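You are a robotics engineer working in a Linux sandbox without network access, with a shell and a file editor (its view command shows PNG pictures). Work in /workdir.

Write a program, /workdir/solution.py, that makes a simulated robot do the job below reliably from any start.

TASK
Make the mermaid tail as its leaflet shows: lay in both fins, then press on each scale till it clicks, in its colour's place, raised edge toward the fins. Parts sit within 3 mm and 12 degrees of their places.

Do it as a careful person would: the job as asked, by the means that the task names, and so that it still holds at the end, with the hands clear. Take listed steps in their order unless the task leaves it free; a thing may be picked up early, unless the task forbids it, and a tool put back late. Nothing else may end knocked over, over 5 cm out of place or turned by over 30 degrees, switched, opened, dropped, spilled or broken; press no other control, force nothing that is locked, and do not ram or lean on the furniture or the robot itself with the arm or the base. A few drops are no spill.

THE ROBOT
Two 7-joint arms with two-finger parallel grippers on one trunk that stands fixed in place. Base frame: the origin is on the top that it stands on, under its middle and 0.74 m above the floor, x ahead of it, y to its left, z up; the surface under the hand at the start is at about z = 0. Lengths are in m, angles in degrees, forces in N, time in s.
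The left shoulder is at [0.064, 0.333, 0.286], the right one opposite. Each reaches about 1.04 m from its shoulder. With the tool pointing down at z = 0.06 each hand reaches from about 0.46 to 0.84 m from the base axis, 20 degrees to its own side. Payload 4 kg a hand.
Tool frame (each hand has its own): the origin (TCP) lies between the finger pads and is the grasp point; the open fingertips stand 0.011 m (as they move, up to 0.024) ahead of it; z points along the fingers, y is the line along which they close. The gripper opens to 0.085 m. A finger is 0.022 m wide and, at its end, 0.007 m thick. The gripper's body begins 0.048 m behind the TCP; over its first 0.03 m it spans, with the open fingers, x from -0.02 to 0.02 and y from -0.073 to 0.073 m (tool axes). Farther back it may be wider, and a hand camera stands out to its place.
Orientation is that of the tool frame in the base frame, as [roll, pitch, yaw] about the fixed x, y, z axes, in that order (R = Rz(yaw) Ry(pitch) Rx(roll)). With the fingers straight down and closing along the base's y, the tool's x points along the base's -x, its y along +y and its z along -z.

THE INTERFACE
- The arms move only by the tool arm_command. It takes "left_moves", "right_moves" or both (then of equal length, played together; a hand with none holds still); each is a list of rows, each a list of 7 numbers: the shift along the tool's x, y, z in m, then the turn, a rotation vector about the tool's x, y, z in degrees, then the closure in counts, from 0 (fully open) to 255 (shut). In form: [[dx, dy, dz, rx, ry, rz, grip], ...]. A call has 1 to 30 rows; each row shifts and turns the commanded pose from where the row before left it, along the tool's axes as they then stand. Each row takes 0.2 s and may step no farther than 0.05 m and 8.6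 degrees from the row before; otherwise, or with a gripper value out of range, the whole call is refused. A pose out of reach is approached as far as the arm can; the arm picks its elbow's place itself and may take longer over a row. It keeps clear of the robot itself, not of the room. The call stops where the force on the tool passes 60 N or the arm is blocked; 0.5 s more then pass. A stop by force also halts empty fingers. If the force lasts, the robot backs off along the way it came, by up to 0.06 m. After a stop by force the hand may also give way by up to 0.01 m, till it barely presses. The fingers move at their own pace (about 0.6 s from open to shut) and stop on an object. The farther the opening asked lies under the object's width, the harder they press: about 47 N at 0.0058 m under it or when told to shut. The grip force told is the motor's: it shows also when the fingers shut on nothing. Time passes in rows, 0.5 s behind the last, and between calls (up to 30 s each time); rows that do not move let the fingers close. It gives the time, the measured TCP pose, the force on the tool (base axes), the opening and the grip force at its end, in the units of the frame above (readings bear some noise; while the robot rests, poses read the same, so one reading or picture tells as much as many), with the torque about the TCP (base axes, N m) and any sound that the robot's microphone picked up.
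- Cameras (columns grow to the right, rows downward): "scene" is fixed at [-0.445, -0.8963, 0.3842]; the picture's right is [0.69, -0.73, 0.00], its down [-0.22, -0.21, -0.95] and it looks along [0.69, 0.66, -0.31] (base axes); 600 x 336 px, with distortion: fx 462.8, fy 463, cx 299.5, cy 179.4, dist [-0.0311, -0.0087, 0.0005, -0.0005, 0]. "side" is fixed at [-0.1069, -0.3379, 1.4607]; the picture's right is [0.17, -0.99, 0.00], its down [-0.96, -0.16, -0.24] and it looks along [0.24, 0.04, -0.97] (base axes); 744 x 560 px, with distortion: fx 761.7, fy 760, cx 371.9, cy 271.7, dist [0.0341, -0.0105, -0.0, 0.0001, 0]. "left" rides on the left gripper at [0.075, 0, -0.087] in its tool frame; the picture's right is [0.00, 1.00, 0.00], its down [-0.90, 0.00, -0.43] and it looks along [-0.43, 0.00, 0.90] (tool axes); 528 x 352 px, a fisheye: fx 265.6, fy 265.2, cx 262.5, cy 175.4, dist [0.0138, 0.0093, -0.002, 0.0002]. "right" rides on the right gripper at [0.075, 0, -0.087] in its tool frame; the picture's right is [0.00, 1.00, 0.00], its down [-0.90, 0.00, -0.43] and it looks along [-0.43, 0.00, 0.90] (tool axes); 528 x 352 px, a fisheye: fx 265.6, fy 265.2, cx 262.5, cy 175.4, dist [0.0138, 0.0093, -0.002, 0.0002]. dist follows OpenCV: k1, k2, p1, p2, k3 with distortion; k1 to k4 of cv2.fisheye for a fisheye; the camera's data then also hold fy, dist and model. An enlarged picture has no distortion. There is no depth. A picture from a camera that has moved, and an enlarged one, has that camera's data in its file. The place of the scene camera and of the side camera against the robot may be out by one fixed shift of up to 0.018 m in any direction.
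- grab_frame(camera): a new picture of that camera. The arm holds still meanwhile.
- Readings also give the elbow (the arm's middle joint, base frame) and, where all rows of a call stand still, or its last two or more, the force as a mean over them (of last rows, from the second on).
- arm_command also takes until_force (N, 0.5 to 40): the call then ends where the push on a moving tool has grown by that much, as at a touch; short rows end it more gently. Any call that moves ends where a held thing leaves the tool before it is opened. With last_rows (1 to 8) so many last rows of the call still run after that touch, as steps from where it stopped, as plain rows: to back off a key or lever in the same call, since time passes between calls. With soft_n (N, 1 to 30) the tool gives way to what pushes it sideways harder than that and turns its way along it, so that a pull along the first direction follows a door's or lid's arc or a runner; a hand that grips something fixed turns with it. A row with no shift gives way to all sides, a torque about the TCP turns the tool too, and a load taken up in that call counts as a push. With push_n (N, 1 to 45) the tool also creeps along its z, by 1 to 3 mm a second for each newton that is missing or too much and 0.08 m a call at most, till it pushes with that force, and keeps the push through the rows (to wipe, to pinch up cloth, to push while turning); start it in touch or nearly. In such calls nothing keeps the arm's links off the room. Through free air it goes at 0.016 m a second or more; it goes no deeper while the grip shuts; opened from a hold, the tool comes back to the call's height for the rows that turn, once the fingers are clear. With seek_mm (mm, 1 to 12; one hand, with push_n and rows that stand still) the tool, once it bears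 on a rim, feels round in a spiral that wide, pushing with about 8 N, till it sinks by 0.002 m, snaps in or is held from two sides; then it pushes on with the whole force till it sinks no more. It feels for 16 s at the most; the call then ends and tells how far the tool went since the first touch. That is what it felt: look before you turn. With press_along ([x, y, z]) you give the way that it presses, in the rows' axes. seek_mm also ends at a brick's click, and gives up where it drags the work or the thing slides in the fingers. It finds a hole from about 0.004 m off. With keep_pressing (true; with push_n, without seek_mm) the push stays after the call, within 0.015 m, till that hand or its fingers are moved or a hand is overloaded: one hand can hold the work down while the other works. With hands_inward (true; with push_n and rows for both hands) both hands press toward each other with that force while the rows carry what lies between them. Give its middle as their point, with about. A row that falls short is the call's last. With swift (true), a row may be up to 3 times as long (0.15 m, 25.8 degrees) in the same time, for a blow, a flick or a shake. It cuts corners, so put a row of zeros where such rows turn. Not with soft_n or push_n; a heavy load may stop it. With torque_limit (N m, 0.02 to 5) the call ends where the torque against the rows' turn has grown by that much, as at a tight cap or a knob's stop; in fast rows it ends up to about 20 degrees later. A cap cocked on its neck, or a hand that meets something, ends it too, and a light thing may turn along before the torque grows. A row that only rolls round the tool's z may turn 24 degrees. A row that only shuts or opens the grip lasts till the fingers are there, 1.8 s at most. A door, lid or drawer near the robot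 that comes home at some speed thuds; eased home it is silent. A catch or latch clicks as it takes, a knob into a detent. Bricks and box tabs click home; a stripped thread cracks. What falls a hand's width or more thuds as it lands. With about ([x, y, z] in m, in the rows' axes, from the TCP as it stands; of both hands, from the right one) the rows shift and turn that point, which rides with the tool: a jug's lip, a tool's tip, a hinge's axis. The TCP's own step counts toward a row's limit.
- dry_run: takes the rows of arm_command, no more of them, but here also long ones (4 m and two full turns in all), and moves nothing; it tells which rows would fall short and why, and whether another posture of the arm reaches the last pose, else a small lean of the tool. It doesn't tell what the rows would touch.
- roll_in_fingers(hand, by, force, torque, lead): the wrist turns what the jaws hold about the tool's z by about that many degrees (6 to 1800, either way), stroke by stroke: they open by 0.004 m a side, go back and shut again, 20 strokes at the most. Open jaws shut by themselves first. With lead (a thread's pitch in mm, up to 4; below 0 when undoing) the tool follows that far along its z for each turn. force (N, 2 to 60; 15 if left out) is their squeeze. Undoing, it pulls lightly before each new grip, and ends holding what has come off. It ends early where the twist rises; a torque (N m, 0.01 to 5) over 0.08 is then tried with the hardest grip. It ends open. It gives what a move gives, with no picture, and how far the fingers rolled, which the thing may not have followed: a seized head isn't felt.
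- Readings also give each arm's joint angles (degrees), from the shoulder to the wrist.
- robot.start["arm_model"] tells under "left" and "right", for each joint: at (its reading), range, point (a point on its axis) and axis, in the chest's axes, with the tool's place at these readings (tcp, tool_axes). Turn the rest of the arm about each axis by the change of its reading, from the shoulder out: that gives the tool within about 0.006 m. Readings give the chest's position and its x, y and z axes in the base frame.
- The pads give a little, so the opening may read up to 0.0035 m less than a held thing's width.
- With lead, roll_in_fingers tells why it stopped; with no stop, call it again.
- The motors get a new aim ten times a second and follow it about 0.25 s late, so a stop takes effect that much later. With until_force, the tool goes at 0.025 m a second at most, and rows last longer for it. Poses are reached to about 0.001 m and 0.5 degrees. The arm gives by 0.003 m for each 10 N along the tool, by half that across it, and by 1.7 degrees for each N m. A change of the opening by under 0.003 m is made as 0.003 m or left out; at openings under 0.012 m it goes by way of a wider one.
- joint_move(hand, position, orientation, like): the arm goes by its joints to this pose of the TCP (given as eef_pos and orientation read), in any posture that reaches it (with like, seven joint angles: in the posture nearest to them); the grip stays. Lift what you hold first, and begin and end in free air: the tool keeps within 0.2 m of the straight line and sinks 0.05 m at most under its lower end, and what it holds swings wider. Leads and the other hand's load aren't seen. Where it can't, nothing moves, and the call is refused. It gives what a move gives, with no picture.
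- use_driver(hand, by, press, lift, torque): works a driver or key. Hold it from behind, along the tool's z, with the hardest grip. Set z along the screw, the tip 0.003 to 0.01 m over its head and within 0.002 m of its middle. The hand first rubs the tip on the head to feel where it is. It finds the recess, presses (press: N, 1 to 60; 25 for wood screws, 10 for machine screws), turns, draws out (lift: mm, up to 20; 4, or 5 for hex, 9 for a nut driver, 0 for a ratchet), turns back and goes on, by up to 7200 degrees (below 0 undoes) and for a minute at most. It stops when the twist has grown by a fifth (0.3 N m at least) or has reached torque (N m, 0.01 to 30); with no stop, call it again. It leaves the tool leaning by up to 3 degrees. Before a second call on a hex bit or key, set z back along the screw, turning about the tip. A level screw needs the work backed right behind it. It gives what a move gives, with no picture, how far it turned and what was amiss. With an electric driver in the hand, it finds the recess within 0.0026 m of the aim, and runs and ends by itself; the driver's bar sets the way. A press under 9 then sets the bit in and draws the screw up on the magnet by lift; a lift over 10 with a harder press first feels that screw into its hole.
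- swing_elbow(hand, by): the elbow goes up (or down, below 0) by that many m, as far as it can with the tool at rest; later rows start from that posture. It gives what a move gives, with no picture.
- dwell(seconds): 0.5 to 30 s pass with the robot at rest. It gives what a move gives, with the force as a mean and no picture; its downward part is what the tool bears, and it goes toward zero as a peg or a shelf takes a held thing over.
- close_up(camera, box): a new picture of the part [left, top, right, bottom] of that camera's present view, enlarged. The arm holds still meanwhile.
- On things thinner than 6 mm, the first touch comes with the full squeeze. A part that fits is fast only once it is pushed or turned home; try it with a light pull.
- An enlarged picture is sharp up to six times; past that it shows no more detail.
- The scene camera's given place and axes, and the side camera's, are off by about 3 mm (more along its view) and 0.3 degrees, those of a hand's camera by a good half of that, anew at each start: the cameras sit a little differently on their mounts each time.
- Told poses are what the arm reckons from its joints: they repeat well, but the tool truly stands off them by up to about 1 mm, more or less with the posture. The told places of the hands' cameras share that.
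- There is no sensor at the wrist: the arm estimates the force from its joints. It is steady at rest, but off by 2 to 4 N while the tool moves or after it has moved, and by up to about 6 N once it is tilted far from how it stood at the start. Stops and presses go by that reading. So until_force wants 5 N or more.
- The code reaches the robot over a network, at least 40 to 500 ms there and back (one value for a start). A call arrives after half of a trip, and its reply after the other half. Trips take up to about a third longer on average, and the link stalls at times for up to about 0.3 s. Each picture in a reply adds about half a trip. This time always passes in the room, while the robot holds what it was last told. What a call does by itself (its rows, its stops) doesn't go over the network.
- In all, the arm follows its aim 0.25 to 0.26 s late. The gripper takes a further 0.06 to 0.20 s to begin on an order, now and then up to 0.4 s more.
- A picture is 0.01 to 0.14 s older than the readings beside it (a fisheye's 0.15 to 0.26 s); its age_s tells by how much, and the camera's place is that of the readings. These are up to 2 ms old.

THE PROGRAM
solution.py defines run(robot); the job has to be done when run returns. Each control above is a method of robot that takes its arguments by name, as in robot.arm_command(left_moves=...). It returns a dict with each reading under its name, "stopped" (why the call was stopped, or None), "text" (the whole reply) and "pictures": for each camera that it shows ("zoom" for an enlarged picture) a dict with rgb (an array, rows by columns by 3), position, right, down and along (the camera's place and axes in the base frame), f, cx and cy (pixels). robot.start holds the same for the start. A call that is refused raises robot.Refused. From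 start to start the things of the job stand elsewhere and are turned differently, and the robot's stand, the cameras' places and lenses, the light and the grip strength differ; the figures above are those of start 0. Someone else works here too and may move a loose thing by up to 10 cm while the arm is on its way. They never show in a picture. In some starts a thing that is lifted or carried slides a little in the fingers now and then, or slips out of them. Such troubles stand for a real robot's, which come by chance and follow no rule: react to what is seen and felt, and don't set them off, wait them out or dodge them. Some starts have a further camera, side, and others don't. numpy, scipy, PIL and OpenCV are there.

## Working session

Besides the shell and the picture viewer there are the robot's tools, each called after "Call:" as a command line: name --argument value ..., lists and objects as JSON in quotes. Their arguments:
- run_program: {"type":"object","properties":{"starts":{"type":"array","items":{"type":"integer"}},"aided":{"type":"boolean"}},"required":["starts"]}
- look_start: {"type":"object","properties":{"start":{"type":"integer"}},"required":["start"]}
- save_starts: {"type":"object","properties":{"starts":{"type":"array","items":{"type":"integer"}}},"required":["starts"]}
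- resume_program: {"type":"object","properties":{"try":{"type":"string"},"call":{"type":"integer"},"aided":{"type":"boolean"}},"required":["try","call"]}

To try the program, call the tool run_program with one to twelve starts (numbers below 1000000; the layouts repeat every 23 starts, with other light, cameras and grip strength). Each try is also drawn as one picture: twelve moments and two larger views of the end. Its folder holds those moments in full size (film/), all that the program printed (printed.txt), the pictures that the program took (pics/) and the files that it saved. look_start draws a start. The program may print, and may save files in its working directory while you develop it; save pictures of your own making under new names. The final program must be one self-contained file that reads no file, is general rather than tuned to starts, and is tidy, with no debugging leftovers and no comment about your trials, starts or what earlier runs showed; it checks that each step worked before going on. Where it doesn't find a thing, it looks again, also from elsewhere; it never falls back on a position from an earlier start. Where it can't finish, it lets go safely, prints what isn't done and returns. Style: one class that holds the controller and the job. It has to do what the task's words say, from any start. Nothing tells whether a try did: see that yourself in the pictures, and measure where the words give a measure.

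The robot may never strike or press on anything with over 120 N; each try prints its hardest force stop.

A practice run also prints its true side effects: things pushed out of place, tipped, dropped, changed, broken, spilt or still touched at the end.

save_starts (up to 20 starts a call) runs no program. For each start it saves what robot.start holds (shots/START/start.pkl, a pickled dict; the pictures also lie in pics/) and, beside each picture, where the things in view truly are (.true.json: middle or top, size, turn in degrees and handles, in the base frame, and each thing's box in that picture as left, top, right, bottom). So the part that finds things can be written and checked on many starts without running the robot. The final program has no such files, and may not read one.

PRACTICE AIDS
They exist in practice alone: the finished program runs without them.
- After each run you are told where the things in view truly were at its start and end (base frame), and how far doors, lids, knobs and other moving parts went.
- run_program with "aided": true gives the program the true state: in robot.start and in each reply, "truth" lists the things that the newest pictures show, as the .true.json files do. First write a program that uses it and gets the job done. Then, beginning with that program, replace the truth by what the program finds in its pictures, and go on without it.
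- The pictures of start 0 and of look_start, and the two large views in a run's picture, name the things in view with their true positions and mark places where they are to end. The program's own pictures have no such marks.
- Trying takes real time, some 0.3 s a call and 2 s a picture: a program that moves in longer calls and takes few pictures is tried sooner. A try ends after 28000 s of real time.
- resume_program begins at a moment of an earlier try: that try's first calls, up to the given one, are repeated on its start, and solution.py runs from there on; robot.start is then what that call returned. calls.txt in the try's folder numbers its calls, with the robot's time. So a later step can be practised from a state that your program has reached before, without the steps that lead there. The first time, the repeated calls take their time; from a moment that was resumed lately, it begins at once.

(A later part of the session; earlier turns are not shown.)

```bash
cd /workdir && ls && wc -l src/*.py dev/*.py && cat make.sh && cat src/1_poses.py src/2_robot.py src/3_parts.py
```

```text
__pycache__
dev
make.sh
pics
runs
shots
solution.py
src
start0
    97 src/1_poses.py
   121 src/2_robot.py
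   130 src/3_parts.py
   283 src/4_vision.py
   659 src/5_job.py
    66 dev/base.py
    18 dev/cal1.py
    45 dev/cal2.py
    35 dev/cal3.py
    18 dev/cal4.py
    35 dev/cam.py
    32 dev/col.py
    96 dev/collect.py
    69 dev/debug.py
    11 dev/dv.py
    24 dev/e1.py
    36 dev/e2.py
    50 dev/e3.py
    42 dev/e4.py
    20 dev/e5.py
    32 dev/e6.py
    36 dev/e7.py
    25 dev/e8.py
    15 dev/e9.py
    87 dev/kin.py
    30 dev/lib.py
    12 dev/mont.py
    11 dev/pk.py
    14 dev/t1.py
    13 dev/t2.py
    17 dev/t3.py
    12 dev/t4.py
    13 dev/t5.py
    15 dev/t6.py
    49 dev/t7.py
    27 dev/t8.py
    16 dev/truth.py
  2311 total
#!/bin/bash
cd /workdir
for f in src/[1-5]*.py; do cat $f; case $f in *5_*) ;; *) echo;; esac; done > solution.py
if [ "$1" != final ]; then cat dev/debug.py >> solution.py; [ -n "$1" ] && echo "LIMIT = $1" >> solution.py; fi
python3 -m py_compile solution.py && wc -l solution.py
"""Builds the mermaid tail: lays both fins into the form, then presses on the scales row by row.

Lengths are in metres, angles in degrees, poses are 4 x 4 matrices in the base frame.
"""
import time
from types import SimpleNamespace as Record

import cv2
import numpy as np
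from scipy import ndimage
from scipy.optimize import least_squares
from scipy.spatial.transform import Rotation

# ---------------------------------------------------------------------------------------- Poses

inv = np.linalg.inv


def length(vectors):
    return np.linalg.norm(vectors, axis=-1)


def unit(vectors):
    return vectors / (length(vectors)[..., None] + 1e-12)


def turn(axis, degrees):
    """Turns about a coordinate axis."""
    angle = np.radians(np.asarray(degrees, float))
    i, j = {"x": (1, 2), "y": (2, 0), "z": (0, 1)}[axis]
    T = np.tile(np.eye(4), angle.shape + (1, 1))
    T[..., i, i] = T[..., j, j] = np.cos(angle)
    T[..., j, i] = np.sin(angle)
    T[..., i, j] = -np.sin(angle)
    return T


def shift(x=0.0, y=0.0, z=0.0):
    offset = np.stack(np.broadcast_arrays(x, y, z), -1)
    T = np.tile(np.eye(4), offset.shape[:-1] + (1, 1))
    T[..., :3, 3] = offset
    return T


def pose(axes, origin):
    T = shift(*np.moveaxis(np.asarray(origin, float), -1, 0))
    T[..., :3, :3] = axes
    return T


def nudge(step):
    """The pose change for a shift and a rotation vector (radians), given as six numbers."""
    return pose(Rotation.from_rotvec(step[..., 3:]).as_matrix(), step[..., :3])


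def place(T, points):
    return points @ np.swapaxes(T[..., :3, :3], -1, -2) + T[..., None, :3, 3]


def origin(T):
    return T[..., :3, 3]


def heading(T):
    return np.degrees(np.arctan2(T[..., 1, 0], T[..., 0, 0]))


def angle_between(a, b):
    return np.degrees(np.arccos(np.clip((unit(a) * unit(b)).sum(-1), -1, 1)))


def every(*values):
    """All combinations of the values, as one flat array for each."""
    return [grid.ravel() for grid in np.meshgrid(*values, indexing="ij")]


def level(points, z):
    return np.c_[points[:, :2], np.full(len(points), z)]


def balls(centres, radius=0.0):
    """Obstacles are rows of x, y, z and radius."""
    return np.c_[centres, np.full(len(centres), radius)]


def placed_balls(T, obstacles):
    return np.c_[place(T, obstacles[:, :3]), obstacles[:, 3]]


def apart(a, b):
    """The level distance between points."""
    return length(a[..., :2] - b[..., :2])


UP = np.array([0.0, 0.0, 1.0])
DOWN = turn("y", 180)

# ------------------------------------------------------------------------------------ The robot

HANDS = ("left", "right")
SWIVELS = np.array([0.0, -15, 15, -35, 35])
ARM_RADIUS = 0.055
TRAVEL_HEIGHT = 0.11
GRAZE = 0.0015  # the fingers may come this much nearer to a flat top than to anything else
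# The camera pole between the arms, as balls (x, y, z, radius): foot, neck, shaft and bracket.
POLE = np.r_[[[0, 0, 0, 0.053], [0, 0, 0.02, 0.053], [0, 0, 0.06, 0.04]],
             np.linspace([-0.015, 0, 0.13, 0.03], [-0.07, 0, 0.4, 0.03], 8),
             np.c_[tuple(every(np.linspace(-0.04, 0.062, 7), [-0.015, 0.015], [0.1], [0.019]))]]


def arm_geometry(model, chest):
    """The arm's links when it stands straight up, unwound from the told model."""
    T, points, signs = np.eye(4), [], []
    for point, axis, angle in zip(np.array(model["point"]), np.array(model["axis"]), model["at"]):
        points.append(place(T, point)[0])
        signs.append(np.sign((T[:3, :3] @ axis).sum()))
        back = Rotation.from_rotvec(-unit(axis) * angle, degrees=True).as_matrix()
        T = T @ pose(back, point - back @ point)
    tcp = place(T, np.array(model["tcp"]))[0]
    shoulder = np.array([*points[0][:2], points[1][2]])
    return Record(shoulder=shoulder + chest, signs=np.array(signs), range=np.array(model["range"]),
                  offset=points[2][1] - shoulder[1], jog=points[5][1] - points[2][1],
                  upper=points[3][2] - points[1][2], fore=points[5][2] - points[3][2], hand=tcp[2] - points[5][2])


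def forward(arm, joints):
    """Elbow, wrist and tool pose at these joint angles."""
    a = np.moveaxis(joints * arm.signs, -1, 0)
    elbow = (shift(*arm.shoulder) @ turn("z", a[0]) @ turn("y", a[1]) @ shift(y=arm.offset) @ turn("z", a[2])
             @ shift(0, arm.jog, arm.upper) @ turn("y", a[3]))
    wrist = elbow @ shift(z=arm.fore) @ turn("z", a[4]) @ turn("y", a[5])
    return origin(elbow), origin(wrist), wrist @ turn("z", a[6] + 180) @ shift(z=arm.hand)


def postures(arm, tools):
    """Elbow-up joint angles for each tool pose and each swivel of the upper arm; NaN where there are none."""
    to = (origin(tools) - tools[..., :3, 2] * arm.hand - arm.shoulder)[..., None, :]
    a3 = np.radians(SWIVELS) + 0 * to[..., 0]
    c3, s3 = np.cos(a3), np.sin(a3)
    rest = arm.offset ** 2 + arm.jog ** 2 + arm.upper ** 2 + arm.fore ** 2 + 2 * arm.offset * arm.jog * c3
    by_cos, by_sin = 2 * arm.upper * arm.fore, 2 * arm.offset * arm.fore * s3
    with np.errstate(invalid="ignore"):
        a4 = np.arctan2(by_sin, by_cos) + np.arccos(((to ** 2).sum(-1) - rest) / np.hypot(by_cos, by_sin))
        ux = c3 * arm.fore * np.sin(a4) - s3 * arm.jog
        uy = s3 * arm.fore * np.sin(a4) + c3 * arm.jog + arm.offset
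        uz = arm.upper + arm.fore * np.cos(a4)
        a2 = np.arccos(to[..., 2] / np.hypot(ux, uz)) - np.arctan2(ux, uz)
    a1 = np.arctan2(to[..., 1], to[..., 0]) - np.arctan2(uy, np.cos(a2) * ux + np.sin(a2) * uz)
    a1, a2, a3, a4 = np.degrees([a1, a2, a3, a4])
    forearm = turn("z", a1) @ turn("y", a2) @ turn("z", a3) @ turn("y", a4)
    M = np.swapaxes(forearm[..., :3, :3], -1, -2) @ tools[..., None, :3, :3]
    a5, a6, a7 = np.degrees([np.arctan2(M[..., 1, 2], M[..., 0, 2]), np.arccos(np.clip(M[..., 2, 2], -1, 1)),
                             np.arctan2(-M[..., 2, 1], M[..., 2, 0])])
    return (np.stack([a1, a2, a3, a4, a5, a6, a7], -1) * arm.signs + 180) % 360 - 180


def strain(arm, joints):
    """How awkward postures are: near a stop, a stretched elbow or a straight wrist; infinite beyond."""
    room = np.minimum(joints - arm.range[:, 0], arm.range[:, 1] - joints).min(-1)
    room = np.min([room, np.abs(joints[..., 3]) - 15, np.abs(joints[..., 5]) - 8, 125 - np.abs(joints[..., 0])], 0)
    return np.where(room > 2.5, 3 * np.maximum(15 - room, 0) + 0.4 * np.abs(joints[..., 2]), np.inf)


def backed_off(tools):
    """The tool poses drawn back along the fingers up to the height for travel."""
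    rise = np.maximum(TRAVEL_HEIGHT - tools[..., 2, 3], 0.04)
    return tools @ shift(z=-rise / np.maximum(-tools[..., 2, 2], 0.3))


def approaches(arm, tools):
    """For each tool pose, the cost of coming down to it and the joint angles to begin from."""
    low, high = postures(arm, tools), postures(arm, backed_off(tools))
    slant = angle_between(tools[:, :3, 2], -UP)[:, None]
    cost = (strain(arm, low) + strain(arm, high)) / 2 + np.maximum(slant - 20, 0)
    cost = np.where((np.abs(low - high).max(-1) < 60) & (slant < 62), cost, np.inf)
    return cost.min(1), high[np.arange(len(tools)), cost.argmin(1)]


def arm_balls(arm, joints):
    """Balls that cover an arm from its foot to its gripper's body."""
    elbow, wrist, tool = forward(arm, joints)
    knots = [arm.shoulder * [1, 1, 0], arm.shoulder, elbow, wrist, place(tool, -0.12 * UP)[0]]
    return balls(np.concatenate([np.linspace(a, b, 12) for a, b in zip(knots, knots[1:])]), ARM_RADIUS)


def fingertip(width):
    """How far the fingertips stand ahead of the TCP at this opening."""
    return np.sqrt(0.0571 ** 2 - (width / 2 - 0.0055) ** 2) - 0.032


def hand_boxes(width):
    """Lower and upper corners of boxes that cover the half of a hand toward its +y, in the tool frame."""
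    tip, gap = fingertip(width), width / 2
    return np.array([[[-0.011, gap, tip - 0.04], [0.011, gap + 0.0068, tip]],
                     [[-0.011, gap, tip - 0.04], [0.011, gap + 0.0135, tip - 0.0065]],
                     [[-0.02, gap, -0.09], [0.02, gap + 0.032, tip - 0.036]],
                     [[-0.02, -0.01, -0.09], [0.02, 0.05, -0.048]],
                     [[-0.055, -0.01, -0.17], [0.1, 0.05, -0.08]],
                     [[-0.047, -0.01, -0.3], [0.047, 0.047, -0.17]]])


def box_corners(boxes):
    return boxes[:, np.array(every([0, 1], [0, 1], [0, 1])).T, [0, 1, 2]]


def clearance(tools, width, obstacles):
    """The least gap between the hand at each tool pose and the table or the balls."""
    boxes = hand_boxes(width)
    corners = box_corners(boxes).reshape(-1, 3)
    gaps = place(tools, np.r_[corners, corners * [1, -1, 1]])[..., 2].min(-1) + GRAZE
    points = place(inv(tools), obstacles[:, :3]).astype(np.float32)
    points[..., 1] = np.abs(points[..., 1])
    for low, high in boxes.astype(np.float32):
        outside = np.maximum(low - points, points - high)
        distance = length(np.maximum(outside, 0)) + np.minimum(outside.max(-1), 0) - obstacles[:, 3]
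        gaps = np.minimum(gaps, distance.min(-1, initial=np.inf))
    return gaps

# ------------------------------------------------------------------------------------ The things

# The leaflet's rows of scales, from the fins on.
PATTERN = [["purple"],
           ["white", "white"],
           ["white", "pink", "white"],
           ["purple", "pink", "pink", "purple"],
           ["pink", "white", "pink"],
           ["purple", "pink", "pink", "purple"]]


def slab(outline, top, bottom, spacing, straight=0.0):
    """A flat shape: evenly spaced points on the top edge of an anticlockwise outline, their tangents, and its top.

    Sides shorter than `straight` only stand for rounded corners and get no points.
    """
    sides = np.roll(outline, -1, 0) - outline
    ends = np.cumsum(length(sides))
    along = np.arange(spacing / 2, ends[-1], spacing)
    i = np.searchsorted(ends, along)
    rim = outline[i] + sides[i] - unit(sides[i]) * (ends[i] - along)[:, None]
    keep = length(sides[i]) > straight
    grid = np.c_[tuple(every(*map(np.arange, outline.min(0), outline.max(0), [spacing] * 2)))]
    inside = [cv2.pointPolygonTest(outline.astype(np.float32), tuple(point), True) > spacing / 3 for point in grid]
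    return Record(outline=outline, top=top, bottom=bottom, rim=level(rim[keep], top), face=level(grid[inside], top),
                  tangents=level(unit(sides[i[keep]]), 0), edge=level(rim, top))


def hull_points(shape, T):
    return place(T, np.r_[level(shape.outline, shape.top), level(shape.outline, shape.bottom)])


def rectangle(x0, x1, y0, y1):
    return np.array([[x0, y0], [x1, y0], [x1, y1], [x0, y1]])


def grasp_set(grips, height, bites):
    """Tool poses in a part's frame that pinch its rim, leaning by various angles about the closing line.

    A grip is the closing direction, the middle's x, the width, a cost, and whether it serves to put the part in.
    A leaning finger takes the rim with its lower corner.
    """
    i, flip, lean, bite = every(range(len(grips)), [0, 180], [0, -8, 8, -16, 16, -26, 26, -36, 36, -46, 46, -56, 56], bites)
    closing, x, width, cost, direct = np.array(grips, float)[i].T
    corner = np.sign(lean) * np.minimum(np.abs(lean) * 0.0003, 0.0095 - bite)
    tools = (shift(x, 0, height) @ turn("z", closing + flip - 90) @ DOWN @ turn("y", lean)
             @ shift(corner, 0, bite - fingertip(width)))
    return Record(tools=tools, width=width, direct=(direct > 0) & (np.abs(lean) < 40),
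                  cost=cost + 1.5 * np.abs(lean) + 8000 * (max(bites) - bite))


def scale_shape():
    """A scale's plate, with x toward its round, raised edge; the hub stands under it."""
    arc = np.radians(np.linspace(-115, 115, 60))
    disc = np.c_[0.003 + 0.022 * np.cos(arc), 0.022 * np.sin(arc)]
    shape = slab(np.r_[disc, [[-0.02495, 0.0069], [-0.02495, -0.0069]]], 0.0025, -0.0025, 0.0037)
    shape.rest = shift(-0.001, 0, 0.0111) @ turn("y", -14)
    hub = place(inv(shape.rest), level(disc[::6] * 0.25, 0))
    shape.solid = balls(np.r_[shape.face + 0.001 * UP, shape.edge, shape.edge - 0.005 * UP, hub])
    sideways = [(closing, 0.003, 0.0435, 30 + abs(closing - 90), False) for closing in range(60, 121, 15)]
    shape.grasps = grasp_set([(0, 0, 0.05, 0, True)] + sideways, 0, [0.002, 0.0035, 0.005])
    return shape


def fin_shape():
    """A fin, with x toward its pointed end."""
    arc = np.radians(np.arange(0, 360, 3))
    shape = slab(np.c_[0.0497 * np.cos(arc), 0.023 * np.sin(arc) * (1 - 0.24 * np.cos(arc))], 0.008, 0, 0.0043)
    shape.rest = np.eye(4)
    shape.solid = balls(np.r_[shape.face + 0.002 * UP, shape.edge])
    grips = [(90, -0.01, 0.047, 0, True), (90, -0.02, 0.046, 40, True), (90, 0.002, 0.046, 40, True)]
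    shape.grasps = grasp_set(grips, 0.006, [0.002])
    return shape


def form_shape():
    """The form, with x toward the fins, and the places on it in the order in which they are filled."""
    half = np.array([[-162, 89], [-160, 95.5], [-153, 98.5], [-63, 100.2], [-50, 98], [-38, 92], [53, 34], [82, 79],
                     [89.5, 87], [101, 90.8], [149, 97.2], [157, 94.5], [157.8, 86], [128.8, 0]]) / 1000
    shape = slab(np.r_[half, half[-2::-1] * [1, -1]][::-1], 0.014, 0, 0.004, straight=0.02)
    shape.places = [Record(name=f"fin {n}", kind="fin", foot=shift(0.1051, 0.05 * side, shape.top) @ turn("z", 42 * side))
                    for n, side in ((1, 1), (2, -1))]
    for row, colours in enumerate(PATTERN):
        for n, colour in enumerate(colours):
            foot = shift(0.04 - 0.034 * row, (n - (len(colours) - 1) / 2) * 0.047, shape.top)
            shape.places.append(Record(name=f"{colour} scale {n + 1} of row {row + 1}", kind=colour, foot=foot))
    rings = [place(spot.foot, level(FIN.edge * 1.06, 0.003)) for spot in shape.places[:2]]
    pegs = np.array([origin(spot.foot) + 0.003 * UP for spot in shape.places[2:]])
    shape.solid = np.r_[balls(np.concatenate([shape.face, shape.edge] + rings), -GRAZE), balls(pegs, 0.003)]
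    return shape


def board_shape():
    shape = slab(rectangle(-0.104, 0.104, -0.104, 0.104), 0.012, 0, 0.004)
    pins = np.c_[tuple(every([-0.075, 0, 0.075], [-0.075, 0, 0.075], [0.0145]))]
    shape.solid = np.r_[balls(shape.face, -GRAZE), balls(shape.edge, -GRAZE / 2), balls(pins, 0.003)]
    return shape


def leaflet_shape():
    """The leaning leaflet, from the middle of its lower edge, with x toward its back and the wall behind it."""
    face = place(turn("y", -60), level(np.c_[tuple(every(np.linspace(0, 0.3, 26), np.linspace(-0.21, 0.21, 36)))], 0))
    wall = np.c_[tuple(every([0.25], np.arange(-1, 1, 0.05), np.arange(0, 0.6, 0.05)))]
    foot = np.c_[tuple(every(np.arange(0, 0.17, 0.015), [-0.21, 0.21], [0]))]
    return Record(solid=np.r_[balls(np.r_[face, foot], 0.006), balls(wall, 0.04)], hull=np.r_[face, foot])


SCALE, FIN = scale_shape(), fin_shape()
FORM, BOARD, LEAFLET = form_shape(), board_shape(), leaflet_shape()
SHAPES = {"fin": FIN, "pink": SCALE, "purple": SCALE, "white": SCALE}
COLOURS = {"fin": "pink", "pink": "pink", "purple": "purple", "white": "white"}


def foot_of(part):
    """The pose of a part's underside, which is level when it stands as it should."""
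    return part.pose @ inv(SHAPES[part.kind].rest)


def solid_of(part):
    return placed_balls(part.pose, SHAPES[part.kind].solid)


def covers(upper, lower):
    """Whether the one part would be caught if the other were lifted straight up."""
    if apart(origin(upper.pose), origin(lower.pose)) > 0.1 or upper is lower:
        return False
    a, b = solid_of(upper)[:, None], solid_of(lower)[None]
    near = apart(a, b) < 0.0025
    return near.sum() > 2 and (a[..., 2] - b[..., 2])[near].mean() > 0
```

```bash
cd /workdir && cat src/4_vision.py
```

```text
# ------------------------------------------------------------------------------------- Pictures

# Shades of each material against the table's grey: log red/green, log blue/green, log brightness.
SHADES = {
    "table": [(0, 0, -0.9), (0, 0, -0.6), (0, 0, -0.3), (0, 0, 0)],
    "white": [(0.04, -0.02, 0.36), (0.04, -0.02, 0.6)],
    "pink": [(0.34, 0.09, 0.25), (0.19, 0.05, 0.35), (0.45, 0.12, -0.1), (0.24, 0.07, -0.3)],
    "purple": [(0.33, 0.36, 0.03), (0.17, 0.19, 0.3), (0.45, 0.5, -0.35), (0.2, 0.22, -0.4)],
    "teal": [(-0.13, -0.03, 0.3), (-0.16, -0.04, 0), (-0.3, -0.04, -0.3)],
    "wood": [(0.2, -0.36, 0.2), (0.16, -0.25, 0.3), (0.25, -0.45, -0.3)],
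    "other": [(0.85, 0.9, -0.3), (1.2, 1.3, -0.6)],
}
MATERIALS = list(SHADES)


def tones(rgb):
    red, green, blue = np.moveaxis(np.log(rgb.astype(np.float32) + 6), -1, 0)
    return np.stack([red - green, blue - green, (red + green + blue) / 3], -1)


def project(view, points):
    seen = place(inv(view.camera), points)
    return seen[..., :2] / np.maximum(seen[..., 2:], 1e-3) * view.f + view.centre


def read(layer, pixels):
    """A layer's values at an array of pixel places; NaN outside it."""
    rows = pixels.reshape(len(pixels), -1, 2).astype(np.float32)
    values = cv2.remap(layer, rows, None, cv2.INTER_LINEAR, borderValue=(np.nan,) * 4)
    return values.reshape(pixels.shape[:-1] + layer.shape[2:])


def paint(view, layer, points, value, margin):
    """Fills the convex hull of the points in a layer of the view, with a margin in pixels."""
    ahead = points[place(inv(view.camera), points)[:, 2] > 0.005]
    if len(ahead) > 2:
        hull = cv2.convexHull(np.clip(project(view, ahead), -2e4, 2e4).astype(np.int32))
        cv2.fillConvexPoly(layer, hull, value)
        cv2.polylines(layer, [hull], True, value, 2 * margin + 1)


def hide(view, points, margin=2):
    paint(view, view.hidden, points, 1, margin)


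def classify(view, grey):
    """Gives the view its colour contrasts and, for each material, how likely each pixel shows it."""
    tone = tones(cv2.GaussianBlur(view.rgb, (0, 0), 0.8)) - grey.astype(np.float32)
    neutral = length(tone[..., :2]) < 0.1
    light = np.where(neutral & (view.hidden == 0), tone[..., 2], 0)
    shrink = 15 * view.distance / (0.11 * view.f)
    small = cv2.resize(np.clip(light * 100 + 128, 0, 255).astype(np.uint8), None, fx=shrink, fy=shrink, interpolation=cv2.INTER_AREA)
    glare = (cv2.resize(cv2.medianBlur(small, 15), light.shape[::-1]).astype(np.float32) - 128) / 100
    tone[..., 2] -= glare * neutral
    weights = np.array([22, 22, 8], np.float32)
    far = np.array([np.min([(((tone - np.float32(shade)) * weights) ** 2).sum(-1) for shade in shades], 0) for shades in SHADES.values()])
    odds = np.exp((far.min(0) - far) / 2)
    view.likely = dict(zip(MATERIALS, odds / odds.sum(0)))
    mix = np.array([[1, 1, 1], [5, -5, 0], [0, -5, 5]], np.float32) / 3
    view.contrast = cv2.GaussianBlur(view.rgb.astype(np.float32), (0, 0), 0.5) @ mix.T / np.float32(np.exp(grey[2]))


def layers(view, material):
    stack = np.dstack([view.contrast, view.likely[material]])
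    stack[view.hidden > 0] = np.nan
    return stack


def find_edges(shape, poses, view, stack, reach):
    """Searches across each rim point's edge. Gives the directions searched, the offsets found and their strengths.

    Where the shape's side is in sight, its top and bottom edges are matched together.
    """
    sight = place(inv(poses), origin(view.camera)[None]) - shape.rim
    across = unit(np.cross(shape.tangents, sight))
    side_seen = (np.cross(shape.tangents, UP) * sight).sum(-1, keepdims=True) > 0
    steps = np.arange(-8, 9, dtype=np.float32) / 6
    strength, likely = 0, []
    for points in (shape.rim, shape.rim - side_seen * (shape.top - shape.bottom) * UP):
        middle, end = (project(view, place(poses, points + across * k)).astype(np.float32)[..., None, :] for k in (0, reach))
        profile = read(stack, middle + (end - middle) * steps[:, None])
        change = profile[..., 3:-1, :3] - profile[..., 1:-3, :3]
        change = np.sqrt(np.einsum("...k,...k", change, change))
        strength = strength + change / (change + 0.2) / 2
        likely.append(profile[..., 3])
    inside, outside = (likely[0][..., :-4] + likely[0][..., 1:-3]) / 2, (likely[1][..., 4:] + likely[1][..., 3:-1]) / 2
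    merit = strength * (0.3 + 0.7 * inside) * (1 - 0.6 * outside) * (1 - 0.25 * steps[2:-2] ** 2)
    seen = np.isfinite(merit[..., 4:9]).all(-1)
    merit = np.nan_to_num(merit)
    best = merit[..., 1:-1].argmax(-1)[..., None] + 1
    before, peak, after = (np.take_along_axis(merit, best + k, -1)[..., 0] for k in (-1, 0, 1))
    between = np.clip((after - before) / (2 * (2 * peak - before - after).clip(1e-6)), -1, 1)
    offsets = (best[..., 0] - 6 + between) * reach / 6
    return across, offsets, np.where(seen, peak, np.nan)


def fit(shape, poses, views, material, reaches, spread):
    """Fits a shape to its edges in the views from each of the poses.

    `spread` tells how far off the poses may be, in their own axes (three shifts, three turns in radians).
    """
    stacks = [layers(view, material) for view in views]
    rim = np.tile(shape.rim, (len(views), 1))
    prior, drift = 1 / np.asarray(spread) ** 2, np.zeros((len(poses), 6))
    for reach in reaches:
        found = [find_edges(shape, poses, view, stack, reach) for view, stack in zip(views, stacks)]
        across, offsets, strength = (np.concatenate(part, 1) for part in zip(*found))
        slopes = np.concatenate([across, np.cross(rim, across)], -1)
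        trust = np.minimum(np.nan_to_num(strength) / 0.3, 1) ** 2 / (0.3 * reach) ** 2
        misses = offsets
        for tolerance in (1.0, 0.5, 0.25, 0.2):
            weighted = np.swapaxes(slopes, 1, 2) * (trust / (1 + (misses / (tolerance * reach)) ** 2))[:, None]
            step = np.linalg.solve(weighted @ slopes + np.diag(prior), weighted @ offsets[..., None] - (prior * drift)[..., None])
            misses = offsets - (slopes @ step)[..., 0]
        poses, drift = poses @ nudge(step[..., 0]), drift + step[..., 0]
    seen = np.isfinite(strength)
    support = np.minimum(np.nan_to_num(strength) / 0.1, 1) / (1 + (misses / (0.4 * reach)) ** 4)
    return Record(poses=poses, support=support.sum(1) / np.maximum(seen.sum(1), 1), seen=seen.mean(1),
                  across=across, misses=misses, strength=strength)



def shows(views, material, points):
    """For each view, how likely it shows the material at the points; NaN where it does not see them."""
    return np.array([read(np.where(view.hidden > 0, np.float32(np.nan), view.likely[material]), project(view, points))
                     for view in views])


def mean_seen(values, axis, weights=1.0):
    weights = np.isfinite(values) * weights
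    return (np.nan_to_num(values) * weights).sum(axis) / np.maximum(weights.sum(axis), 1e-9)


def inner_points(shape):
    return np.concatenate([shape.rim[::2] * [k, k, 1] for k in (0.85, 0.65, 0.35)])


def judge(kind, poses, views, reaches, spread=(0.02,) * 3 + (0.6,) * 3):
    """Fits a kind of part from each pose. Gives the poses and their scores, best first, without doubles."""
    shape = SHAPES[kind]
    result = fit(shape, poses, views, COLOURS[kind], reaches, spread)
    poses = result.poses
    filled = mean_seen(shows(views, COLOURS[kind], place(poses, inner_points(shape))), (0, 2))
    scores = result.support * np.minimum(filled / 0.8, 1) * np.minimum(0.4 + result.seen, 1) * (result.seen > 0.25)
    scores *= hull_points(shape, poses)[..., 2].min(-1) > -0.004
    marks = place(poses, shape.rim[::10])
    kept = []
    for i in np.argsort(-scores):
        if not kept or length(marks[kept] - marks[i]).max(-1).min() > 0.004:
            kept.append(i)
    return poses[kept], scores[kept]


def guesses(kind, views, centre, radius, tipped):
    """Poses from which to search for a kind of part, wherever its colour shows within the radius."""
    x, y = np.meshgrid(*[np.arange(-radius - 0.02, radius + 0.02, 0.002)] * 2)
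    grid = np.stack([x, y, 0 * x], -1) + centre
    cover = cv2.GaussianBlur(mean_seen(shows(views, COLOURS[kind], grid), 0), (0, 0), 2 if tipped else 3.5)
    cover[np.hypot(x, y) > radius] = 0
    seeds = []
    while cover.max() > (0.6 if tipped else 0.7) and len(seeds) < 25:
        seeds.append(grid.reshape(-1, 3)[cover.argmax()])
        cover[length(grid - seeds[-1]) < (0.016 if kind == "fin" else 0.011)] = 0
    if kind == "fin":
        rests = shift(z=-0.012)[None]
    elif tipped:
        rests = turn("z", np.arange(0, 360, 72)) @ turn("y", 38) @ turn("z", -np.arange(0, 360, 72))
    else:
        rests = turn("y", -14)[None]
    seed, yaw, rest = every(range(len(seeds)), np.arange(0, 360, 36), range(len(rests)))
    return shift(*np.array(seeds)[seed].T) @ turn("z", yaw) @ rests[rest] if seeds else np.zeros((0, 4, 4))


def find_parts(views, centre, radius, expected, fixed):
    """The fins and scales within the radius, but for the fixed ones.

    The clearest is taken first and hidden, so that it does not count against what lies under it.
    """
    views = [Record(**{**vars(view), "hidden": view.hidden.copy()}) for view in views]
    parts = []
    for tipped in (False, True):
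        hopes = {}
        for kind in SHAPES:
            poses = guesses(kind, views, centre, radius, tipped)
            if len(poses):
                poses = judge(kind, poses, views, [0.009, 0.007, 0.005])[0]
            poses = np.array([*poses[:20 + len(poses) // 5], *(part.pose for part in expected if part.kind == kind)])
            if len(poses):
                hopes[kind] = judge(kind, poses, views, [0.005, 0.004, 0.003, 0.002])[0][:25]
        while hopes:
            judged = {kind: judge(kind, poses, views, [0.002]) for kind, poses in hopes.items()}
            kind = max(judged, key=lambda name: judged[name][1][0])
            T, score = (values[0] for values in judge(kind, judged[kind][0][:1], views, [0.002, 0.0015]))
            if score < (0.6 if tipped else 0.78):
                break
            parts.append(Record(kind=kind, pose=T, score=score))
            for view in views:
                hide(view, hull_points(SHAPES[kind], T))
            hopes = {kind: poses[scores > 0.3] for kind, (poses, scores) in judged.items() if scores[0] > 0.3}
        for view in views:
            for part in fixed:
                hide(view, hull_points(SHAPES[part.kind], part.pose))
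    return [part for part in parts if part.pose[2, 2] > 0.2 and part.pose[2, 3] < 0.065
            and not any(same_place(part, other) for other in fixed)]


def same_place(a, b):
    return a.kind == b.kind and length(origin(a.pose) - origin(b.pose)) < 0.012


CELL = 0.004
CELLS = np.stack(np.meshgrid(np.arange(0, 0.85, CELL), np.arange(-1, 1, CELL), [0.013], indexing="ij"), -1)[:, :, 0]


def from_above(views, material):
    """How likely the material lies at each cell of the table, trusting steep views most."""
    steepness = np.array([unit(origin(view.camera) - CELLS)[..., 2] ** 8 for view in views])
    return mean_seen(shows(views, material, CELLS), 0, steepness)


def match(layer, inside, outside, headings):
    """The level pose at which the layer is most present at the inside points and absent at each outside set."""
    middle = int(max(length(points[:, :2]).max() for points in outside) / CELL) + 2
    best = Record(score=-np.inf)
    for angle in headings:
        kernel = np.zeros((2 * middle + 1,) * 2, np.float32)
        for points, weight in [(inside, 1)] + [(points, -1 / len(outside)) for points in outside]:
            np.add.at(kernel, tuple(np.round(place(turn("z", angle), points)[:, :2] / CELL).astype(int).T + middle),
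                      weight / len(points))
        scores = cv2.filter2D(layer.astype(np.float32), -1, kernel, borderType=cv2.BORDER_CONSTANT)
        if scores.max() > best.score:
            best = Record(score=scores.max(), pose=shift(*CELLS.reshape(-1, 3)[scores.argmax(), :2]) @ turn("z", angle))
    return best


def locate(shape, material, views, layer, headings):
    """The pose of a large flat thing that lies on the table, or None."""
    outward = np.cross(shape.tangents, UP)
    found = match(layer, shape.face[::3], [shape.rim + outward * 0.012], headings)
    if found.score > 0.45:
        result = fit(shape, found.pose[None], views, material, [0.014, 0.008, 0.005, 0.004], [0.02, 0.02, 1e-5, 1e-5, 1e-5, 0.1])
        if result.support[0] > 0.5:
            return result.poses[0]
    return None


def locate_leaflet(views):
    """The leaflet's lower edge: a white band of its length, with the table before it and beside it."""
    def band(xs, ys):
        return level(np.c_[tuple(every(xs, ys))], 0)

    along, beside = np.linspace(-0.2, 0.2, 80), [-0.235, -0.225, -0.215, 0.215, 0.225, 0.235]
    found = match(from_above(views, "white"), band([0.004, 0.008, 0.012], along),
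                  [band([-0.004, -0.008], along), band([0.004, 0.008, 0.012], beside)], np.arange(-30, 31))
    return found.pose @ shift(0.005) if found.score > 0.25 else None


def calibrate(views, form, mount):
    """Refines the camera's mount on the tool and the form's pose, so that all views agree on the form's outline."""
    told = mount
    for reach in (0.008, 0.004, 0.003):
        sightings = []
        for view in views:
            view.camera = view.tool @ mount
            result = fit(FORM, form[None], [view], "teal", [reach] * 2, [0.004] * 3 + [0.01] * 3)
            good = (np.nan_to_num(result.strength[0]) > 0.1) & (np.abs(result.misses[0]) < 0.4 * reach)
            rim, across, T = FORM.rim[good], result.across[0][good], inv(view.camera) @ result.poses[0]
            sightings.append((view.tool, rim, across @ T[:3, :3].T, place(T, rim + across * result.misses[0][good, None])))

        def changed(x):
            return form @ shift(x[0], x[1]) @ turn("z", x[2]), mount @ nudge(x[3:])

        def misses(x):
            new_form, new_mount = changed(x)
            edges = [((place(inv(tool @ new_mount) @ new_form, rim) - seen) * across).sum(-1) / 0.003
                     for tool, rim, across, seen in sightings]
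            off = inv(told) @ new_mount
            return np.concatenate(edges + [origin(off) / 0.003, Rotation.from_matrix(off[:3, :3]).as_rotvec() / 0.004])

        form, mount = changed(least_squares(misses, np.zeros(9), x_scale="jac").x)
    support = np.mean([len(rim) for _, rim, _, _ in sightings]) / len(FORM.rim)
    return (form, mount) if support > 0.5 else None
```

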